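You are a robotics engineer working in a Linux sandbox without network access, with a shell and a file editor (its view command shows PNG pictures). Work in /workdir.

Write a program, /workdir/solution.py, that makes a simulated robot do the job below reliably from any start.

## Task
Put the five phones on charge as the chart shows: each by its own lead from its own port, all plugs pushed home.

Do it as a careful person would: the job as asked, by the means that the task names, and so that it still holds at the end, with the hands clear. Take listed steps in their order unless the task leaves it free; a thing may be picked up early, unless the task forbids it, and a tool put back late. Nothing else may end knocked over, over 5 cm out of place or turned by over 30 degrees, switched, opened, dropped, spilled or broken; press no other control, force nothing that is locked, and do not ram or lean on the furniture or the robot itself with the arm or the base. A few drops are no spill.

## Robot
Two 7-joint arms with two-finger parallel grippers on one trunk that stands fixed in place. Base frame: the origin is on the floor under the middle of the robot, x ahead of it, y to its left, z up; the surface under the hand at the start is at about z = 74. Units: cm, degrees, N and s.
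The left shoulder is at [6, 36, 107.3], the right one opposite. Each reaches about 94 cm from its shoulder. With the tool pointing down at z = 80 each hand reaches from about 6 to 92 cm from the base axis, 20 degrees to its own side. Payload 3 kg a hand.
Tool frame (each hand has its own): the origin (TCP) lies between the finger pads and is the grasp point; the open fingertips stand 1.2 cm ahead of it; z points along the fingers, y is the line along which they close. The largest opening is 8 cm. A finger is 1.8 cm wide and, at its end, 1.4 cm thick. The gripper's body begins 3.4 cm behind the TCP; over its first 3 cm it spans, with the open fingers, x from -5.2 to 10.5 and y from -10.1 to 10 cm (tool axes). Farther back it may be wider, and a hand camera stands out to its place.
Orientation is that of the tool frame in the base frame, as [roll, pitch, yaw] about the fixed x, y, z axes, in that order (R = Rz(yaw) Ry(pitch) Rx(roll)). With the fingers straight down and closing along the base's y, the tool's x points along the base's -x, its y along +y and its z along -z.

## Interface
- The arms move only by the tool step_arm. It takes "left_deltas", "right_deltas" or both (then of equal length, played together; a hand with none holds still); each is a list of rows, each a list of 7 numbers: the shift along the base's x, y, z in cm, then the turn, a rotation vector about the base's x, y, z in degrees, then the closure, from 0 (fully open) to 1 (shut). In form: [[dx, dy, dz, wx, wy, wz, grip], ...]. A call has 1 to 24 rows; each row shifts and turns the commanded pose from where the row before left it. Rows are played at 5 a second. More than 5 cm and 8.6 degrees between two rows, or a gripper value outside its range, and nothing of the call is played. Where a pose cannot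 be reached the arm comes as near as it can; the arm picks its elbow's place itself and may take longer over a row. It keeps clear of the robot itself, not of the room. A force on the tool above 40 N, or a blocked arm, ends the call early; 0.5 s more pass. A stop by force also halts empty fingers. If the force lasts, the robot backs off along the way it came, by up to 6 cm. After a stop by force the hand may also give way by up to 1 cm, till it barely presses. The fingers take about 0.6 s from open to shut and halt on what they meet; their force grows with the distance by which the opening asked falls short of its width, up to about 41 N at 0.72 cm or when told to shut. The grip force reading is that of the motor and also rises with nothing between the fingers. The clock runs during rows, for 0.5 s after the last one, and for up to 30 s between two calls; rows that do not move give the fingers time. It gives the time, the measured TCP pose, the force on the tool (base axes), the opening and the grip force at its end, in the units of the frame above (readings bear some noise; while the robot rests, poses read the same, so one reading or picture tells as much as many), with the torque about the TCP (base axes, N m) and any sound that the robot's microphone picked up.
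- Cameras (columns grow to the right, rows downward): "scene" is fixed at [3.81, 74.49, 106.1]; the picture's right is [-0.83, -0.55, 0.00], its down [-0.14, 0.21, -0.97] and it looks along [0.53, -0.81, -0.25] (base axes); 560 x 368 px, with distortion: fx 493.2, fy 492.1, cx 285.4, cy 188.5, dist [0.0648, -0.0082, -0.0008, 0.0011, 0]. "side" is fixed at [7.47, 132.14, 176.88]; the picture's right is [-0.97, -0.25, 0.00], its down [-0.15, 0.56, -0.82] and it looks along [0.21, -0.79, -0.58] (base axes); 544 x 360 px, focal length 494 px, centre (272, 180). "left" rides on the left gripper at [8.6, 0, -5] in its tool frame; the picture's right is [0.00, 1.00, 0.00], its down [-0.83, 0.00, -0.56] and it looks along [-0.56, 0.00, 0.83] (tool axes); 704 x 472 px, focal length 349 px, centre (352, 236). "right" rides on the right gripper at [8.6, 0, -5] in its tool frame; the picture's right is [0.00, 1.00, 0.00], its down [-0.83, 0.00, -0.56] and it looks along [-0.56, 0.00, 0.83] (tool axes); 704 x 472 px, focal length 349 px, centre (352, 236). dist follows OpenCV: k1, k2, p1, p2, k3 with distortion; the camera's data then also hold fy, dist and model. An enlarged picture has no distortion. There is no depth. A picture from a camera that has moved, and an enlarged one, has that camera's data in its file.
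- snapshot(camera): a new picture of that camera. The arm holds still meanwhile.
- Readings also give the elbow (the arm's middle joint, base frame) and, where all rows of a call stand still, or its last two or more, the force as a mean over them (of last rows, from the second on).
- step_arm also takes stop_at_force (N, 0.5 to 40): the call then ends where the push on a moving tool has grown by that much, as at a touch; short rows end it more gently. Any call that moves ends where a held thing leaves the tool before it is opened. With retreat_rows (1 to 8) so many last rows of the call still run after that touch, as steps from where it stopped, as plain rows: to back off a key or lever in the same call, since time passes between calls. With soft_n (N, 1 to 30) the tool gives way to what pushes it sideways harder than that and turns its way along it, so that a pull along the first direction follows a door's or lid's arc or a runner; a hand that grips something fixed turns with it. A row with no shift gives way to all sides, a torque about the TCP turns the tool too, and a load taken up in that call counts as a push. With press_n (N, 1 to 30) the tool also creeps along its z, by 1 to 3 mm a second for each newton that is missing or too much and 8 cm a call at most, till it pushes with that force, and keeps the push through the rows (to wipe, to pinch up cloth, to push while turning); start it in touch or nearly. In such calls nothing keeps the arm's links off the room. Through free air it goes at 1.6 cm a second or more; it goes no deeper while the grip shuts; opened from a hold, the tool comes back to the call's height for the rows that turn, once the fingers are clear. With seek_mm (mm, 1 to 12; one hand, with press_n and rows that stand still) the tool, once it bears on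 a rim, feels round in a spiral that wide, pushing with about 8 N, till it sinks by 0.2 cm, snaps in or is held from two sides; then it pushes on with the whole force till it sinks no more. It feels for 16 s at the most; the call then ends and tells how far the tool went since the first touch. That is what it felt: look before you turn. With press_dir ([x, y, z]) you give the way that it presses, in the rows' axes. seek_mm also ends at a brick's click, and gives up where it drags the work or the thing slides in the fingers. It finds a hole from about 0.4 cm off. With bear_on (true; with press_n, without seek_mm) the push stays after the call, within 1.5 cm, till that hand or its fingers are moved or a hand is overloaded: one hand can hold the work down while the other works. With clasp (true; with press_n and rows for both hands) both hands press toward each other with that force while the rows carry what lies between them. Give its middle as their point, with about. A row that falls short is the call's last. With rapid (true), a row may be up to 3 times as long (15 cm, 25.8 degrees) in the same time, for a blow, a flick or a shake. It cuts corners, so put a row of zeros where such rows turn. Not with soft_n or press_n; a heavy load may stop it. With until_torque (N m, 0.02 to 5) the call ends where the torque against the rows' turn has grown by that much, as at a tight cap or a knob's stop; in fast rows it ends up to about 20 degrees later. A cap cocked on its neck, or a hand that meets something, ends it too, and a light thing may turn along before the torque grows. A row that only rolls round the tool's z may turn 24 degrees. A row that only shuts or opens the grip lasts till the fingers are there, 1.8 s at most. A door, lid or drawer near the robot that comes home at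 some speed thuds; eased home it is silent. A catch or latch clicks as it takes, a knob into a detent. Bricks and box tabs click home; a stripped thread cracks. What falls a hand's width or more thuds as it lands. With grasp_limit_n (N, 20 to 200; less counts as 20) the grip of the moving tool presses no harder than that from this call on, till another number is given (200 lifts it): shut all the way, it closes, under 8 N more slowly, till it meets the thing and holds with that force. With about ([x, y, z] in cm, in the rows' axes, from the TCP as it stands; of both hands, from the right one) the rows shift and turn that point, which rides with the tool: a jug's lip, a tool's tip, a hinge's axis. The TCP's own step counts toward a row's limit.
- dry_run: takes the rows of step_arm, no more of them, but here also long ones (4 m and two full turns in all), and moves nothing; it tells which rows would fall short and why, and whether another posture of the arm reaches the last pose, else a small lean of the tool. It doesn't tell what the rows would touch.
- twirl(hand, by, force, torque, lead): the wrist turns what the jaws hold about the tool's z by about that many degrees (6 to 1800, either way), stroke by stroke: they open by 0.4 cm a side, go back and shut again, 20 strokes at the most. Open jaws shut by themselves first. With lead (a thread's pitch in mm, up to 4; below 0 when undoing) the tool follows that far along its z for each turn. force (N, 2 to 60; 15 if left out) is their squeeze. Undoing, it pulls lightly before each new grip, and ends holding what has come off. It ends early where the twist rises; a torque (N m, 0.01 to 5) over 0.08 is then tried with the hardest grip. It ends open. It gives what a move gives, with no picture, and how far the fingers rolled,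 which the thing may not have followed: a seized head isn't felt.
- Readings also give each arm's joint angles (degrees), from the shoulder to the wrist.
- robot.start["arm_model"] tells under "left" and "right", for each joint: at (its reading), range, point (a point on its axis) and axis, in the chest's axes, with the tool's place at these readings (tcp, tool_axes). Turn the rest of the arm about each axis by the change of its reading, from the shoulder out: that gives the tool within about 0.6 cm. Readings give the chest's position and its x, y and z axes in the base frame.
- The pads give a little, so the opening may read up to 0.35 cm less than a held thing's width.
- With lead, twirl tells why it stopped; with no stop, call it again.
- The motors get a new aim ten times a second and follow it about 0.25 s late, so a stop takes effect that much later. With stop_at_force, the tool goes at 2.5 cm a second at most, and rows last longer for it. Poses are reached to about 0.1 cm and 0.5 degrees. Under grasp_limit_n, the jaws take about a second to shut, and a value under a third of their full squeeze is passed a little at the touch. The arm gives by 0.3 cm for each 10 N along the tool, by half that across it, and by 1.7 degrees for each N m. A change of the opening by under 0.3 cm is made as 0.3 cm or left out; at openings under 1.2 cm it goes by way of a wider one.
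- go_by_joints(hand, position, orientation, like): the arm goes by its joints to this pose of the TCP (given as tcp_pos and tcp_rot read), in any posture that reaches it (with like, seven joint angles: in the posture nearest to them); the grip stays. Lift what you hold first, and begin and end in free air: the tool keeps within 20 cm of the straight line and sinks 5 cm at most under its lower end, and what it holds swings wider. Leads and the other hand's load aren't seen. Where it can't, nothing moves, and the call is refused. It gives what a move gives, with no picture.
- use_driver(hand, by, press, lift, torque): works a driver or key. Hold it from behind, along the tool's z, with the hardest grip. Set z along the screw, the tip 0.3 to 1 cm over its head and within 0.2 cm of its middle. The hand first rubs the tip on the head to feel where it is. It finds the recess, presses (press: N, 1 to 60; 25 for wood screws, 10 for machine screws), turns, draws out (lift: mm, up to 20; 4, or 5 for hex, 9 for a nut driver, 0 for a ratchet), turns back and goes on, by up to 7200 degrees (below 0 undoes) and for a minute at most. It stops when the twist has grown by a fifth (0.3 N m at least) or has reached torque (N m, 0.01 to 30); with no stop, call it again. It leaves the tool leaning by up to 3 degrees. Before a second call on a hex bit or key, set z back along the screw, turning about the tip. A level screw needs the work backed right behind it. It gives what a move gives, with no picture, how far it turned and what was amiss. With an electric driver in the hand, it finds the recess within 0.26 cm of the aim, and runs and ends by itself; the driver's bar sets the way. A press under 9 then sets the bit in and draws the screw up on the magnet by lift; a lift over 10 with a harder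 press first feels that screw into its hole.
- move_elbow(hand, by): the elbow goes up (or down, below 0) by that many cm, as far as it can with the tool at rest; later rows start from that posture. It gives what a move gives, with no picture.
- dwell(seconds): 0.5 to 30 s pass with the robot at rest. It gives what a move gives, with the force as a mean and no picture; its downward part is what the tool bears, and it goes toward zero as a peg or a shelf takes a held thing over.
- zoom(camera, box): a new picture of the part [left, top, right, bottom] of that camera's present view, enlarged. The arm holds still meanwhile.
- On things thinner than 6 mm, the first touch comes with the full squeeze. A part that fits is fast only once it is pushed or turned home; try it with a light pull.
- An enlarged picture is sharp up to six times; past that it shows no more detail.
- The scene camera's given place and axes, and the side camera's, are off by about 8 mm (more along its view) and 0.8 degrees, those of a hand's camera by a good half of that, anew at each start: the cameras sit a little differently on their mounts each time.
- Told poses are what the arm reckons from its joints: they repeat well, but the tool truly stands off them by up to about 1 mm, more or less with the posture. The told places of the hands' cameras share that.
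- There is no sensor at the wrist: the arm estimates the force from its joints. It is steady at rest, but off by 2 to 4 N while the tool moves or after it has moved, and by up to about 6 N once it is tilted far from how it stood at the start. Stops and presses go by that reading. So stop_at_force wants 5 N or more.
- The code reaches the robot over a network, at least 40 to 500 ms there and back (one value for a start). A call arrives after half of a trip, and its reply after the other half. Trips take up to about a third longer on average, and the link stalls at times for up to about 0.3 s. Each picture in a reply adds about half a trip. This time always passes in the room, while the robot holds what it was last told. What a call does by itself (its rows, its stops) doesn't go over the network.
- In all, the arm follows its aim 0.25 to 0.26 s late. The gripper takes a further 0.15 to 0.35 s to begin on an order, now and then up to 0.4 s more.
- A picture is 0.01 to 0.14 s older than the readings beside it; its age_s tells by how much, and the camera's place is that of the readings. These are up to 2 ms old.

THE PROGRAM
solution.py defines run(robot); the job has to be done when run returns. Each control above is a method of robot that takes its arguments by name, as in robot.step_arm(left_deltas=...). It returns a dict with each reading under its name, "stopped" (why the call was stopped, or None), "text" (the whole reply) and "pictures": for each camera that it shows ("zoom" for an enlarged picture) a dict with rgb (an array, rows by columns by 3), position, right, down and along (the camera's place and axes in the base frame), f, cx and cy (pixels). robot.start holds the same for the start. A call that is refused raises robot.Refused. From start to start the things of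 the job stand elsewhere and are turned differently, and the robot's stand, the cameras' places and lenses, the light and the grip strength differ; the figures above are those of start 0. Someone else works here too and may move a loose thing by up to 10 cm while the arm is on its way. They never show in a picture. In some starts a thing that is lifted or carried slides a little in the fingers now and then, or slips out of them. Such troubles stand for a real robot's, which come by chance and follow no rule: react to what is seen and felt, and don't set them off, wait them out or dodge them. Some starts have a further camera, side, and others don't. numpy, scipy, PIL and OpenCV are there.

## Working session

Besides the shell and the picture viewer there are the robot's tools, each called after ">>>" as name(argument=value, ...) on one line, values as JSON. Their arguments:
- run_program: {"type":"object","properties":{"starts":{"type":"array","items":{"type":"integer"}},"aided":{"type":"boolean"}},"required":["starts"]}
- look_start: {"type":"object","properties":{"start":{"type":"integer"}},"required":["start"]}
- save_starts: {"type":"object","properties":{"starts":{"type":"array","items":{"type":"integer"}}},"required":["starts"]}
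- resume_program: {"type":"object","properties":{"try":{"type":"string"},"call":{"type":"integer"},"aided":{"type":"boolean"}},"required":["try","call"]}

Start 0 reads:
t: 0.0
left_tcp_pos: [55.53, 18.72, 104.87]
left_tcp_rot: [180.0, 0.0, 180.0]
left_force: [0.0, 0.0, 0.0]
left_wrist_torque: [0.0, 0.0, 0.0]
left_gripper_width: 8.02
left_gripper_force: 0.1
left_joint angles: [14.2, -2.5, 5.0, 125.0, 0.2, 57.6, 19.0]
left_elbow: [12.39, 33.61, 139.21]
right_tcp_pos: [50.46, -26.72, 105.75]
right_tcp_rot: [-180.0, 0.0, 180.0]
right_force: [0.0, 0.0, 0.0]
right_wrist_torque: [0.0, 0.0, 0.0]
right_gripper_width: 8.02
right_gripper_force: 0.1
right_joint angles: [6.2, -15.2, 5.3, 137.4, 1.6, 57.8, 10.5]
right_elbow: [5.61, -35.3, 139.9]
chest position: [-0.01, 0.0, 107.3]
chest axes: [[1.0, 0.0004, 0.0], [-0.0004, 1.0, 0.0], [0.0, 0.0, 1.0]]
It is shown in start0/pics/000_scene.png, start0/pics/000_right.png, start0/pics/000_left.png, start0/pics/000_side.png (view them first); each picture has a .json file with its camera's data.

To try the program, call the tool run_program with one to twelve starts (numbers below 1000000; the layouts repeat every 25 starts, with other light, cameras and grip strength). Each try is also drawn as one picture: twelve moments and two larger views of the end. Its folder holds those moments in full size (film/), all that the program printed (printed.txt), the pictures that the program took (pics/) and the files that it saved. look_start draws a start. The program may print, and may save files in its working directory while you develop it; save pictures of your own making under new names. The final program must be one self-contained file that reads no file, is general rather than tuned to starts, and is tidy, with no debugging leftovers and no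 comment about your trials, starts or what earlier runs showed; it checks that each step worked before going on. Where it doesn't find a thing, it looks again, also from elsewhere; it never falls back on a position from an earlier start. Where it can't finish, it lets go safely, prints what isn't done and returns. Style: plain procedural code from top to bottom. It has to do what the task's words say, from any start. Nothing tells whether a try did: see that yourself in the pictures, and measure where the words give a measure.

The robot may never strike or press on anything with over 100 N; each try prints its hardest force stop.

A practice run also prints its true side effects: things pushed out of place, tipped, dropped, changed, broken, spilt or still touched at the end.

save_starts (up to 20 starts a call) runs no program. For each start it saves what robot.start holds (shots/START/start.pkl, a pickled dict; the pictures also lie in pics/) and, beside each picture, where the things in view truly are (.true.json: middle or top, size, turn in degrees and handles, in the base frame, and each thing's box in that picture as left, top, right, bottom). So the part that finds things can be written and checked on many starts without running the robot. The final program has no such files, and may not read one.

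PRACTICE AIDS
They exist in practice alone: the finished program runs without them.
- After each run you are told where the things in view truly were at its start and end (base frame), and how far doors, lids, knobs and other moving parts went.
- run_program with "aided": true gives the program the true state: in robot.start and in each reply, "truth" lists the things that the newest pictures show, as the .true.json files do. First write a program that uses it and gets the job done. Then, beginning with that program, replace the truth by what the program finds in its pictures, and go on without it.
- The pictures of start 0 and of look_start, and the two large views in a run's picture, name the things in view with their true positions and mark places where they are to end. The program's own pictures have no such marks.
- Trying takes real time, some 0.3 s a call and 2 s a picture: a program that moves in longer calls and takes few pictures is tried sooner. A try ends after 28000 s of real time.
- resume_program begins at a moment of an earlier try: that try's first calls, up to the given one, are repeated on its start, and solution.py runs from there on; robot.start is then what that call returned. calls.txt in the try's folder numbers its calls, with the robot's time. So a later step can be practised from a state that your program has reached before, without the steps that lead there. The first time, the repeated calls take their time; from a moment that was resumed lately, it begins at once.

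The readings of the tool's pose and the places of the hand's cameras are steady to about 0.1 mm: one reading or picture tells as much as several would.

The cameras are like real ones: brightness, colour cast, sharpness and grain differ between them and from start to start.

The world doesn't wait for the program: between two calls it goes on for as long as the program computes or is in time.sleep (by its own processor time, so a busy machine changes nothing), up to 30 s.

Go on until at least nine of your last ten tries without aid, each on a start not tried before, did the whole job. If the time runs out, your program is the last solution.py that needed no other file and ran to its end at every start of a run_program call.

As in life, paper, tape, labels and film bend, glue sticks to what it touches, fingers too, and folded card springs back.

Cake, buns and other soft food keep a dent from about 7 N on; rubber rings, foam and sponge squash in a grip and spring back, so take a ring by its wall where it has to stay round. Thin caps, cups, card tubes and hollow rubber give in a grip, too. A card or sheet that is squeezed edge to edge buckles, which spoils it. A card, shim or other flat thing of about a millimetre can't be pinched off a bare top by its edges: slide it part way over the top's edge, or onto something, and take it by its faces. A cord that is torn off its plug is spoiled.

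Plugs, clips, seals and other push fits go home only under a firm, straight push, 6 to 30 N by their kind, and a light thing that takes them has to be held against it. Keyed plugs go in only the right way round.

```bash
cd /workdir; ls -laR . | head -50; for f in start0/pics/*.json; do echo $f; cat $f; echo; done; nproc; free -g; python3 -c "import cv2, numpy, scipy; print(cv2.__version__, numpy.__version__, scipy.__version__)"
```

```text
.:
total 16
drwxr-xr-x  4 agent agent 4096 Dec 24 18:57 .
drwxr-xr-x 22 root  root  4096 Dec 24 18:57 ..
drwxr-xr-x  2 agent agent 4096 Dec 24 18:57 pics
drwxr-xr-x  3 agent agent 4096 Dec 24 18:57 start0

./pics:
total 8
drwxr-xr-x 2 agent agent 4096 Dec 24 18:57 .
drwxr-xr-x 4 agent agent 4096 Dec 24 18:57 ..

./start0:
total 12
drwxr-xr-x 3 agent agent 4096 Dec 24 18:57 .
drwxr-xr-x 4 agent agent 4096 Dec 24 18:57 ..
drwxr-xr-x 2 agent agent 4096 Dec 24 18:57 pics

./start0/pics:
total 1528
drwxr-xr-x 2 agent agent   4096 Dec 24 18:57 .
drwxr-xr-x 3 agent agent   4096 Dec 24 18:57 ..
-rw-r--r-- 1 agent agent    193 Jan  1  1970 000_left.json
-rw-r--r-- 1 agent agent 409431 Jan  1  1970 000_left.png
-rw-r--r-- 1 agent agent    193 Jan  1  1970 000_right.json
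-rw-r--r-- 1 agent agent 516761 Jan  1  1970 000_right.png
-rw-r--r-- 1 agent agent    270 Jan  1  1970 000_scene.json
-rw-r--r-- 1 agent agent 318911 Jan  1  1970 000_scene.png
-rw-r--r-- 1 agent agent    196 Jan  1  1970 000_side.json
-rw-r--r-- 1 agent agent 290334 Jan  1  1970 000_side.png
start0/pics/000_left.json
{"position": [46.98, 18.73, 109.93], "right": [0.0009, 1.0, 0.0011], "down": [0.8282, -0.0013, 0.5605], "along": [0.5605, 0.0003, -0.8282], "f": 348.7, "cx": 352.0, "cy": 236.0, "age_s": 0.047}
start0/pics/000_right.json
{"position": [41.94, -26.75, 110.71], "right": [0.0012, 1.0, 0.0003], "down": [0.8278, -0.0011, 0.561], "along": [0.561, -0.0004, -0.8278], "f": 348.7, "cx": 352.0, "cy": 236.0, "age_s": 0.052}
start0/pics/000_scene.json
{"position": [3.81, 74.49, 106.1], "right": [-0.8339, -0.552, 0.0], "down": [-0.1363, 0.2059, -0.969], "along": [0.5349, -0.808, -0.2469], "f": 493.2, "cx": 285.4, "cy": 188.5, "fy": 492.1, "dist": [0.0648, -0.0082, -0.0008, 0.0011, 0], "model": "radial", "age_s": 0.11}
start0/pics/000_side.json
{"position": [7.47, 132.14, 176.88], "right": [-0.9671, -0.2545, 0.0], "down": [-0.147, 0.5586, -0.8163], "along": [0.2077, -0.7894, -0.5776], "f": 494.5, "cx": 272.0, "cy": 180.0, "age_s": 0.107}
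2
               total        used        free      shared  buff/cache   available
Mem:               3           0           3           0           0           3
Swap:              0           0           0
4.12.0 2.3.5 1.16.1
```

View /workdir/start0/pics/000_scene.png

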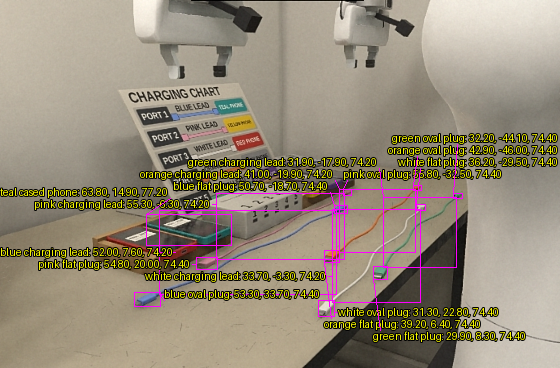

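View /workdir/start0/pics/000_right.png

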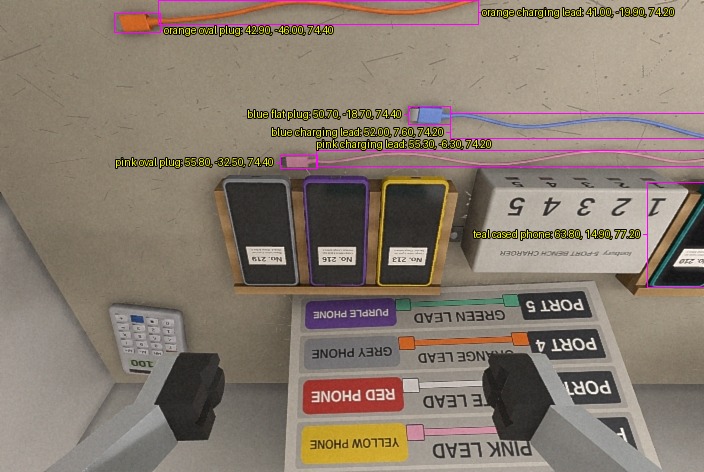

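View /workdir/start0/pics/000_left.png

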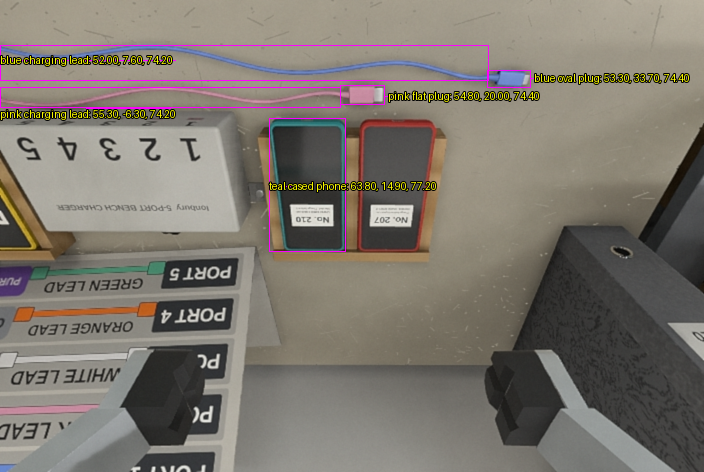

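View /workdir/start0/pics/000_side.png

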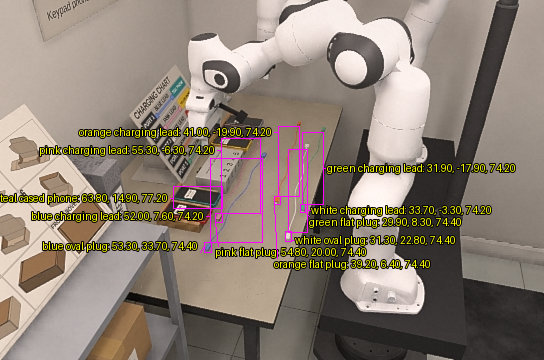

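>>> save_starts(starts=[0,1,2,3,4,5,6,7,8,9,10,11,12,13,14])

```text
shots/0: start.pkl, pics/000_scene.true.json, pics/000_right.true.json, pics/000_left.true.json, pics/000_side.true.json
shots/1: start.pkl, pics/000_scene.true.json, pics/000_right.true.json, pics/000_left.true.json, pics/000_side.true.json
shots/2: start.pkl, pics/000_scene.true.json, pics/000_right.true.json, pics/000_left.true.json, pics/000_side.true.json
shots/3: start.pkl, pics/000_scene.true.json, pics/000_right.true.json, pics/000_left.true.json, pics/000_side.true.json
shots/4: start.pkl, pics/000_scene.true.json, pics/000_right.true.json, pics/000_left.true.json, pics/000_side.true.json
shots/5: start.pkl, pics/000_scene.true.json, pics/000_right.true.json, pics/000_left.true.json, pics/000_side.true.json
shots/6: start.pkl, pics/000_scene.true.json, pics/000_right.true.json, pics/000_left.true.json, pics/000_side.true.json
shots/7: start.pkl, pics/000_scene.true.json, pics/000_right.true.json, pics/000_left.true.json, pics/000_side.true.json
shots/8: start.pkl, pics/000_scene.true.json, pics/000_right.true.json, pics/000_left.true.json, pics/000_side.true.json
shots/9: start.pkl, pics/000_scene.true.json, pics/000_right.true.json, pics/000_left.true.json, pics/000_side.true.json
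shots/10: start.pkl, pics/000_scene.true.json, pics/000_right.true.json, pics/000_left.true.json, pics/000_side.true.json
shots/11: start.pkl, pics/000_scene.true.json, pics/000_right.true.json, pics/000_left.true.json, pics/000_side.true.json
shots/12: start.pkl, pics/000_scene.true.json, pics/000_right.true.json, pics/000_left.true.json, pics/000_side.true.json
shots/13: start.pkl, pics/000_scene.true.json, pics/000_right.true.json, pics/000_left.true.json, pics/000_side.true.json
shots/14: start.pkl, pics/000_scene.true.json, pics/000_right.true.json, pics/000_left.true.json, pics/000_side.true.json
```

```bash
cd /workdir; ls shots/0/pics; for c in scene right left side; do cat shots/0/pics/000_$c.true.json; echo; done; python3 -c "
import pickle
s=pickle.load(open('shots/0/start.pkl','rb'))
for k,v in s.items():
    if k=='pictures':
        for c,p in v.items(): print(c,{a:(b if a!='rgb' else b.shape) for a,b in p.items()})
    else: print(k,':',v)
"
```

```text
000_left.json
000_left.png
000_left.true.json
000_right.json
000_right.png
000_right.true.json
000_scene.json
000_scene.png
000_scene.true.json
000_side.json
000_side.png
000_side.true.json
{"time_s": 0.0, "things": [{"name": "blue charging lead", "centre": [52.0, 7.6, 74.2], "corners": [[50.8, -16.7, 74.4], [50.8, -16.7, 74.4], [53.2, 31.8, 74.4], [53.2, 31.8, 74.4]], "top_z": 74.4, "box": [159, 210, 336, 294]}, {"name": "blue flat plug", "centre": [50.7, -18.7, 74.4], "size": [1.6, 0.9, 4.2], "yaw": 177.0, "tilt": 90, "foot_top_z": [74.0, 74.9], "box": [334, 205, 347, 213]}, {"name": "blue oval plug", "centre": [53.3, 33.7, 74.4], "size": [1.3, 0.8, 4.0], "yaw": -3.0, "tilt": 90, "foot_top_z": [74.0, 74.8], "box": [134, 292, 160, 306]}, {"name": "pink charging lead", "centre": [55.3, -6.3, 74.2], "corners":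 [[54.8, 18.0, 74.4], [55.8, -30.6, 74.4], [55.8, -30.6, 74.4], [54.8, 18.0, 74.4]], "top_z": 74.4, "box": [216, 193, 344, 259]}, {"name": "pink flat plug", "centre": [54.8, 20.0, 74.4], "size": [1.6, 0.9, 4.2], "yaw": 1.0, "tilt": 90, "foot_top_z": [74.0, 74.9], "box": [196, 257, 217, 269]}, {"name": "pink oval plug", "centre": [55.8, -32.5, 74.4], "size": [1.3, 0.8, 4.0], "yaw": -179.0, "tilt": 90, "foot_top_z": [74.0, 74.8], "box": [343, 189, 351, 195]}, {"name": "white charging lead", "centre": [33.7, -3.3, 74.2], "corners": [[31.5, 20.9, 74.4], [36.0, -27.5, 74.4], [36.0, -27.5, 74.4], [31.5, 20.9, 74.4]], "top_z": 74.4, "box": [332, 209, 420, 302]}, {"name": "white flat plug", "centre": [36.2, -29.5, 74.4], "size": [1.6, 0.9, 4.2], "yaw": -175.0, "tilt": 90, "foot_top_z": [74.0, 74.9], "box": [416, 204, 425, 210]}, {"name": "white oval plug", "centre": [31.3, 22.8, 74.4], "size": [1.3, 0.8, 4.0], "yaw": 5.0, "tilt": 90, "foot_top_z": [74.0, 74.8], "box": [318, 300, 334, 316]}, {"name": "orange charging lead", "centre": [41.0, -19.9, 74.2], "corners": [[39.3, 4.4, 74.4], [42.8, -44.1, 74.4], [42.8, -44.1, 74.4], [39.3, 4.4, 74.4]], "top_z": 74.4, "box": [339, 189, 415, 252]}, {"name": "orange flat plug", "centre": [39.2, 6.4, 74.4], "size": [1.6, 0.9, 4.2], "yaw": 4.0, "tilt": 90, "foot_top_z": [74.0, 74.9], "box": [324, 250, 339, 262]}, {"name": "orange oval plug", "centre": [42.9, -46.0, 74.4], "size": [1.3, 0.8, 4.0], "yaw": -176.0, "tilt": 90, "foot_top_z": [74.0, 74.8], "box": [413, 185, 421, 190]}, {"name": "green charging lead", "centre": [31.9, -17.9, 74.2], "corners": [[30.2, 6.3, 74.4], [32.2, -42.2, 74.4], [32.2, -42.2, 74.4], [30.2, 6.3, 74.4]], "top_z": 74.4, "box": [383, 197, 456, 267]}, {"name": "green flat plug", "centre": [29.9, 8.3, 74.4], "size":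 [1.6, 0.9, 4.2], "yaw": 10.0, "tilt": 90, "foot_top_z": [74.0, 74.9], "box": [373, 266, 387, 279]}, {"name": "green oval plug", "centre": [32.2, -44.1, 74.4], "size": [1.3, 0.8, 4.0], "yaw": 180.0, "tilt": 90, "foot_top_z": [74.0, 74.8], "box": [453, 193, 462, 198]}, {"name": "teal cased phone", "centre": [63.8, 14.9, 77.2], "size": [7.0, 14.6, 1.4], "yaw": -90.0, "tilt": 0, "foot_top_z": [76.5, 77.9], "box": [146, 214, 231, 245]}]}
{"time_s": 0.0, "things": [{"name": "blue charging lead", "centre": [52.0, 7.6, 74.2], "corners": [[50.8, -16.7, 74.4], [50.8, -16.7, 74.4], [53.2, 31.8, 74.4], [53.2, 31.8, 74.4]], "top_z": 74.4, "box": [450, 113, 704, 138]}, {"name": "blue flat plug", "centre": [50.7, -18.7, 74.4], "size": [1.6, 0.9, 4.2], "yaw": 177.0, "tilt": 90, "foot_top_z": [74.0, 74.9], "box": [408, 106, 450, 124]}, {"name": "blue oval plug", "centre": [53.3, 33.7, 74.4], "size": [1.3, 0.8, 4.0], "yaw": -3.0, "tilt": 90, "foot_top_z": [74.0, 74.8]}, {"name": "pink charging lead", "centre": [55.3, -6.3, 74.2], "corners": [[54.8, 18.0, 74.4], [55.8, -30.6, 74.4], [55.8, -30.6, 74.4], [54.8, 18.0, 74.4]], "top_z": 74.4, "box": [316, 150, 704, 166]}, {"name": "pink flat plug", "centre": [54.8, 20.0, 74.4], "size": [1.6, 0.9, 4.2], "yaw": 1.0, "tilt": 90, "foot_top_z": [74.0, 74.9]}, {"name": "pink oval plug", "centre": [55.8, -32.5, 74.4], "size": [1.3, 0.8, 4.0], "yaw": -179.0, "tilt": 90, "foot_top_z": [74.0, 74.8], "box": [280, 155, 317, 168]}, {"name": "white charging lead", "centre": [33.7, -3.3, 74.2], "corners": [[31.5, 20.9, 74.4], [36.0, -27.5, 74.4], [36.0, -27.5, 74.4], [31.5, 20.9, 74.4]], "top_z": 74.4}, {"name": "white flat plug", "centre": [36.2, -29.5, 74.4], "size": [1.6, 0.9, 4.2], "yaw": -175.0, "tilt": 90, "foot_top_z": [74.0, 74.9]}, {"name": "white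 oval plug", "centre": [31.3, 22.8, 74.4], "size": [1.3, 0.8, 4.0], "yaw": 5.0, "tilt": 90, "foot_top_z": [74.0, 74.8]}, {"name": "orange charging lead", "centre": [41.0, -19.9, 74.2], "corners": [[39.3, 4.4, 74.4], [42.8, -44.1, 74.4], [42.8, -44.1, 74.4], [39.3, 4.4, 74.4]], "top_z": 74.4, "box": [158, 0, 478, 24]}, {"name": "orange flat plug", "centre": [39.2, 6.4, 74.4], "size": [1.6, 0.9, 4.2], "yaw": 4.0, "tilt": 90, "foot_top_z": [74.0, 74.9]}, {"name": "orange oval plug", "centre": [42.9, -46.0, 74.4], "size": [1.3, 0.8, 4.0], "yaw": -176.0, "tilt": 90, "foot_top_z": [74.0, 74.8], "box": [114, 13, 160, 32]}, {"name": "green charging lead", "centre": [31.9, -17.9, 74.2], "corners": [[30.2, 6.3, 74.4], [32.2, -42.2, 74.4], [32.2, -42.2, 74.4], [30.2, 6.3, 74.4]], "top_z": 74.4}, {"name": "green flat plug", "centre": [29.9, 8.3, 74.4], "size": [1.6, 0.9, 4.2], "yaw": 10.0, "tilt": 90, "foot_top_z": [74.0, 74.9]}, {"name": "green oval plug", "centre": [32.2, -44.1, 74.4], "size": [1.3, 0.8, 4.0], "yaw": 180.0, "tilt": 90, "foot_top_z": [74.0, 74.8]}, {"name": "teal cased phone", "centre": [63.8, 14.9, 77.2], "size": [7.0, 14.6, 1.4], "yaw": -90.0, "tilt": 0, "foot_top_z": [76.5, 77.9], "box": [647, 182, 704, 287]}]}
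{"time_s": 0.0, "things": [{"name": "blue charging lead", "centre": [52.0, 7.6, 74.2], "corners": [[50.8, -16.7, 74.4], [50.8, -16.7, 74.4], [53.2, 31.8, 74.4], [53.2, 31.8, 74.4]], "top_z": 74.4, "box": [0, 45, 488, 80]}, {"name": "blue flat plug", "centre": [50.7, -18.7, 74.4], "size": [1.6, 0.9, 4.2], "yaw": 177.0, "tilt": 90, "foot_top_z": [74.0, 74.9]}, {"name": "blue oval plug", "centre": [53.3, 33.7, 74.4], "size": [1.3, 0.8, 4.0], "yaw": -3.0, "tilt": 90, "foot_top_z": [74.0, 74.8], "box": [487, 70, 530, 87]}, {"name": "pink charging lead", "centre": [55.3, -6.3, 74.2], "corners": [[54.8, 18.0, 74.4], [55.8, -30.6, 74.4], [55.8, -30.6, 74.4], [54.8, 18.0, 74.4]], "top_z": 74.4, "box": [0, 87, 340, 107]}, {"name": "pink flat plug", "centre": [54.8, 20.0, 74.4], "size": [1.6, 0.9, 4.2], "yaw": 1.0, "tilt": 90, "foot_top_z": [74.0, 74.9], "box": [340, 85, 384, 104]}, {"name": "pink oval plug", "centre": [55.8, -32.5, 74.4], "size": [1.3, 0.8, 4.0], "yaw": -179.0, "tilt": 90, "foot_top_z": [74.0, 74.8]}, {"name": "white charging lead", "centre": [33.7, -3.3, 74.2], "corners": [[31.5, 20.9, 74.4], [36.0, -27.5, 74.4], [36.0, -27.5, 74.4], [31.5, 20.9, 74.4]], "top_z": 74.4}, {"name": "white flat plug", "centre": [36.2, -29.5, 74.4], "size": [1.6, 0.9, 4.2], "yaw": -175.0, "tilt": 90, "foot_top_z": [74.0, 74.9]}, {"name": "white oval plug", "centre": [31.3, 22.8, 74.4], "size": [1.3, 0.8, 4.0], "yaw": 5.0, "tilt": 90, "foot_top_z": [74.0, 74.8]}, {"name": "orange charging lead", "centre": [41.0, -19.9, 74.2], "corners": [[39.3, 4.4, 74.4], [42.8, -44.1, 74.4], [42.8, -44.1, 74.4], [39.3, 4.4, 74.4]], "top_z": 74.4}, {"name": "orange flat plug", "centre": [39.2, 6.4, 74.4], "size": [1.6, 0.9, 4.2], "yaw": 4.0, "tilt": 90, "foot_top_z": [74.0, 74.9]}, {"name": "orange oval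 plug", "centre": [42.9, -46.0, 74.4], "size": [1.3, 0.8, 4.0], "yaw": -176.0, "tilt": 90, "foot_top_z": [74.0, 74.8]}, {"name": "green charging lead", "centre": [31.9, -17.9, 74.2], "corners": [[30.2, 6.3, 74.4], [32.2, -42.2, 74.4], [32.2, -42.2, 74.4], [30.2, 6.3, 74.4]], "top_z": 74.4}, {"name": "green flat plug", "centre": [29.9, 8.3, 74.4], "size": [1.6, 0.9, 4.2], "yaw": 10.0, "tilt": 90, "foot_top_z": [74.0, 74.9]}, {"name": "green oval plug", "centre": [32.2, -44.1, 74.4], "size": [1.3, 0.8, 4.0], "yaw": 180.0, "tilt": 90, "foot_top_z": [74.0, 74.8]}, {"name": "teal cased phone", "centre": [63.8, 14.9, 77.2], "size": [7.0, 14.6, 1.4], "yaw": -90.0, "tilt": 0, "foot_top_z": [76.5, 77.9], "box": [269, 118, 345, 251]}]}
{"time_s": 0.0, "things": [{"name": "blue charging lead", "centre": [52.0, 7.6, 74.2], "corners": [[50.8, -16.7, 74.4], [50.8, -16.7, 74.4], [53.2, 31.8, 74.4], [53.2, 31.8, 74.4]], "top_z": 74.4, "box": [210, 158, 262, 242]}, {"name": "blue flat plug", "centre": [50.7, -18.7, 74.4], "size": [1.6, 0.9, 4.2], "yaw": 177.0, "tilt": 90, "foot_top_z": [74.0, 74.9]}, {"name": "blue oval plug", "centre": [53.3, 33.7, 74.4], "size": [1.3, 0.8, 4.0], "yaw": -3.0, "tilt": 90, "foot_top_z": [74.0, 74.8], "box": [204, 242, 211, 252]}, {"name": "pink charging lead", "centre": [55.3, -6.3, 74.2], "corners": [[54.8, 18.0, 74.4], [55.8, -30.6, 74.4], [55.8, -30.6, 74.4], [54.8, 18.0, 74.4]], "top_z": 74.4, "box": [221, 138, 260, 213]}, {"name": "pink flat plug", "centre": [54.8, 20.0, 74.4], "size": [1.6, 0.9, 4.2], "yaw": 1.0, "tilt": 90, "foot_top_z": [74.0, 74.9], "box": [215, 213, 222, 222]}, {"name": "pink oval plug", "centre": [55.8, -32.5, 74.4], "size": [1.3, 0.8, 4.0], "yaw": -179.0, "tilt": 90, "foot_top_z": [74.0, 74.8]}, {"name": "white charging lead",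 "centre": [33.7, -3.3, 74.2], "corners": [[31.5, 20.9, 74.4], [36.0, -27.5, 74.4], [36.0, -27.5, 74.4], [31.5, 20.9, 74.4]], "top_z": 74.4, "box": [288, 149, 307, 232]}, {"name": "white flat plug", "centre": [36.2, -29.5, 74.4], "size": [1.6, 0.9, 4.2], "yaw": -175.0, "tilt": 90, "foot_top_z": [74.0, 74.9]}, {"name": "white oval plug", "centre": [31.3, 22.8, 74.4], "size": [1.3, 0.8, 4.0], "yaw": 5.0, "tilt": 90, "foot_top_z": [74.0, 74.8], "box": [285, 231, 291, 241]}, {"name": "orange charging lead", "centre": [41.0, -19.9, 74.2], "corners": [[39.3, 4.4, 74.4], [42.8, -44.1, 74.4], [42.8, -44.1, 74.4], [39.3, 4.4, 74.4]], "top_z": 74.4, "box": [278, 126, 299, 196]}, {"name": "orange flat plug", "centre": [39.2, 6.4, 74.4], "size": [1.6, 0.9, 4.2], "yaw": 4.0, "tilt": 90, "foot_top_z": [74.0, 74.9], "box": [274, 196, 280, 204]}, {"name": "orange oval plug", "centre": [42.9, -46.0, 74.4], "size": [1.3, 0.8, 4.0], "yaw": -176.0, "tilt": 90, "foot_top_z": [74.0, 74.8]}, {"name": "green charging lead", "centre": [31.9, -17.9, 74.2], "corners": [[30.2, 6.3, 74.4], [32.2, -42.2, 74.4], [32.2, -42.2, 74.4], [30.2, 6.3, 74.4]], "top_z": 74.4, "box": [302, 132, 323, 204]}, {"name": "green flat plug", "centre": [29.9, 8.3, 74.4], "size": [1.6, 0.9, 4.2], "yaw": 10.0, "tilt": 90, "foot_top_z": [74.0, 74.9], "box": [300, 204, 305, 212]}, {"name": "green oval plug", "centre": [32.2, -44.1, 74.4], "size": [1.3, 0.8, 4.0], "yaw": 180.0, "tilt": 90, "foot_top_z": [74.0, 74.8]}, {"name": "teal cased phone", "centre": [63.8, 14.9, 77.2], "size": [7.0, 14.6, 1.4], "yaw": -90.0, "tilt": 0, "foot_top_z": [76.5, 77.9], "box": [173, 186, 222, 208]}]}
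stopped : None
text : t: 0.0
left_tcp_pos: [55.53, 18.72, 104.87]
left_tcp_rot: [180.0, 0.0, 180.0]
left_force: [0.0, 0.0, 0.0]
left_wrist_torque: [0.0, 0.0, 0.0]
left_gripper_width: 8.02
left_gripper_force: 0.1
left_joint angles: [14.2, -2.5, 5.0, 125.0, 0.2, 57.6, 19.0]
left_elbow: [12.39, 33.61, 139.21]
right_tcp_pos: [50.46, -26.72, 105.75]
right_tcp_rot: [-180.0, 0.0, 180.0]
right_force: [0.0, 0.0, 0.0]
right_wrist_torque: [0.0, 0.0, 0.0]
right_gripper_width: 8.02
right_gripper_force: 0.1
right_joint angles: [6.2, -15.2, 5.3, 137.4, 1.6, 57.8, 10.5]
right_elbow: [5.61, -35.3, 139.9]
chest position: [-0.01, 0.0, 107.3]
chest axes: [[1.0, 0.0004, 0.0], [-0.0004, 1.0, 0.0], [0.0, 0.0, 1.0]]
t : 0.0
left_tcp_pos : [55.53, 18.72, 104.87]
left_tcp_rot : [180.0, 0.0, 180.0]
left_force : [0.0, 0.0, 0.0]
left_wrist_torque : [0.0, 0.0, 0.0]
left_gripper_width : 8.02
left_gripper_force : 0.1
left_joint angles : [14.2, -2.5, 5.0, 125.0, 0.2, 57.6, 19.0]
left_elbow : [12.39, 33.61, 139.21]
right_tcp_pos : [50.46, -26.72, 105.75]
right_tcp_rot : [-180.0, 0.0, 180.0]
right_force : [0.0, 0.0, 0.0]
right_wrist_torque : [0.0, 0.0, 0.0]
right_gripper_width : 8.02
right_gripper_force : 0.1
right_joint angles : [6.2, -15.2, 5.3, 137.4, 1.6, 57.8, 10.5]
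right_elbow : [5.61, -35.3, 139.9]
chest position : [-0.01, 0.0, 107.3]
chest axes : [[1.0, 0.0004, 0.0], [-0.0004, 1.0, 0.0], [0.0, 0.0, 1.0]]
scene {'position': array([  3.81,  74.49, 106.1 ]), 'right': array([-0.8339, -0.552 ,  0.    ]), 'down': array([-0.1363,  0.2059, -0.969 ]), 'along': array([ 0.5349, -0.808 , -0.2469]), 'f': 493.2, 'cx': 285.4, 'cy': 188.5, 'fy': 492.1, 'dist': array([ 0.0648, -0.0082, -0.0008,  0.0011,  0.    ]), 'model': 'radial', 'age_s': 0.11, 'rgb': (368, 560, 3)}
right {'position': array([ 41.94, -26.75, 110.71]), 'right': array([1.2e-03, 1.0e+00, 3.0e-04]), 'down': array([ 0.8278, -0.0011,  0.561 ]), 'along': array([ 5.610e-01, -4.000e-04, -8.278e-01]), 'f': 348.7, 'cx': 352.0, 'cy': 236.0, 'age_s': 0.052, 'rgb': (472, 704, 3)}
left {'position': array([ 46.98,  18.73, 109.93]), 'right': array([9.0e-04, 1.0e+00, 1.1e-03]), 'down': array([ 0.8282, -0.0013,  0.5605]), 'along': array([ 5.605e-01,  3.000e-04, -8.282e-01]), 'f': 348.7, 'cx': 352.0, 'cy': 236.0, 'age_s': 0.047, 'rgb': (472, 704, 3)}
side {'position': array([  7.47, 132.14, 176.88]), 'right': array([-0.9671, -0.2545,  0.    ]), 'down': array([-0.147 ,  0.5586, -0.8163]), 'along': array([ 0.2077, -0.7894, -0.5776]), 'f': 494.5, 'cx': 272.0, 'cy': 180.0, 'age_s': 0.107, 'rgb': (360, 544, 3)}
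arm_model : {'left': {'at': [14.2, -2.51, 5.01, 124.98, 0.24, 57.56, 19.02], 'range': [[-164.0, 164.0], [-99.0, 99.0], [-164.0, 164.0], [6.0, 174.0], [-164.0, 164.0], [-33.0, 179.0], [-209.0, 119.0]], 'point': [[6.0, 36.0, 0.0], [6.0, 36.0, 0.0], [4.66, 36.34, 31.57], [12.44, 33.63, 31.93], [47.23, 21.56, 18.27], [47.23, 21.56, 18.27], [55.54, 18.69, 7.56]], 'axis': [[0.0, 0.0, -1.0], [0.2453, 0.9694, 0.0], [0.0425, -0.0107, -0.999], [0.329, 0.9443, 0.0038], [-0.7973, 0.2756, 0.537], [0.3269, 0.9451, 0.0003], [0.0006, -0.0006, 1.0]], 'slides': [False, False, False, False, False, False, False], 'tcp': [55.53, 18.7, -2.44], 'tool_axes': [[-1.0, 0.001, 0.0006], [0.001, 1.0, 0.0006], [-0.0006, 0.0006, -1.0]]}, 'right': {'at': [6.22, -15.18, 5.33, 137.37, 1.64, 57.76, 10.55], 'range': [[-164.0, 164.0], [-99.0, 99.0], [-164.0, 164.0], [6.0, 174.0], [-164.0, 164.0], [-33.0, 179.0], [-209.0, 119.0]], 'point': [[6.0, -36.0, 0.0], [6.0, -36.0, 0.0], [-2.22, -36.9, 30.5], [5.57, -35.28, 32.65], [41.79, -28.33, 19.14], [41.79, -28.33, 19.14], [50.45, -26.73, 8.44]], 'axis': [[0.0, 0.0, 1.0], [-0.1083, 0.9941, 0.0], [-0.2603, -0.0284, 0.9651], [-0.1969, 0.9801, -0.0243], [0.8317, 0.1539, -0.5335], [-0.1819, 0.9833, 0.0], [0.0001, 0.0, -1.0]], 'slides': [False, False, False, False, False, False, False], 'tcp': [50.45, -26.73, -1.56], 'tool_axes': [[-1.0, 0.0012, -0.0001], [0.0012, 1.0, 0.0], [0.0001, 0.0, -1.0]]}}
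```

>>> save_starts(starts=[15,16,17,18,19,20,21,22,23,24])

```text
shots/15: start.pkl, pics/000_scene.true.json, pics/000_right.true.json, pics/000_left.true.json, pics/000_side.true.json
shots/16: start.pkl, pics/000_scene.true.json, pics/000_right.true.json, pics/000_left.true.json, pics/000_side.true.json
shots/17: start.pkl, pics/000_scene.true.json, pics/000_right.true.json, pics/000_left.true.json, pics/000_side.true.json
shots/18: start.pkl, pics/000_scene.true.json, pics/000_right.true.json, pics/000_left.true.json, pics/000_side.true.json
shots/19: start.pkl, pics/000_scene.true.json, pics/000_right.true.json, pics/000_left.true.json, pics/000_side.true.json
shots/20: start.pkl, pics/000_scene.true.json, pics/000_right.true.json, pics/000_left.true.json, pics/000_side.true.json
shots/21: start.pkl, pics/000_scene.true.json, pics/000_right.true.json, pics/000_left.true.json, pics/000_side.true.json
shots/22: start.pkl, pics/000_scene.true.json, pics/000_right.true.json, pics/000_left.true.json, pics/000_side.true.json
shots/23: start.pkl, pics/000_scene.true.json, pics/000_right.true.json, pics/000_left.true.json, pics/000_side.true.json
shots/24: start.pkl, pics/000_scene.true.json, pics/000_right.true.json, pics/000_left.true.json, pics/000_side.true.json
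```

```bash
cd /workdir; mkdir -p view; cat > mont.py <<'E'
import sys, pickle, numpy as np, cv2
def mont(ims, cols, scale=1):
    h=max(i.shape[0] for i in ims); w=max(i.shape[1] for i in ims)
    rows=(len(ims)+cols-1)//cols
    M=np.zeros((rows*h,cols*w,3),np.uint8)
    for k,i in enumerate(ims):
        M[(k//cols)*h:(k//cols)*h+i.shape[0],(k%cols)*w:(k%cols)*w+i.shape[1]]=i
    if scale!=1: M=cv2.resize(M,None,fx=scale,fy=scale,interpolation=cv2.INTER_AREA if scale<1 else cv2.INTER_CUBIC)
    return M
if __name__=='__main__':
    out=sys.argv[1]; cols=int(sys.argv[2]); sc=float(sys.argv[3])
    ims=[cv2.imread(f) for f in sys.argv[4:]]
    cv2.imwrite(out,mont(ims,cols,sc))
E
python3 - <<'E'
import pickle,cv2
from mont import mont
for g in range(0,15,3):
    ims=[]
    for s in range(g,g+3):
        S=pickle.load(open(f'shots/{s}/start.pkl','rb'))
        for c in ['scene','right','left']:
            im=S['pictures'][c]['rgb'][:,:,::-1].copy()
            cv2.putText(im,f'{s} {c}',(5,20),0,0.7,(0,0,255),2)
            ims.append(im)
    cv2.imwrite(f'view/s{g}.png',mont(ims,3,0.9))
E
```

```text
(no output)
```

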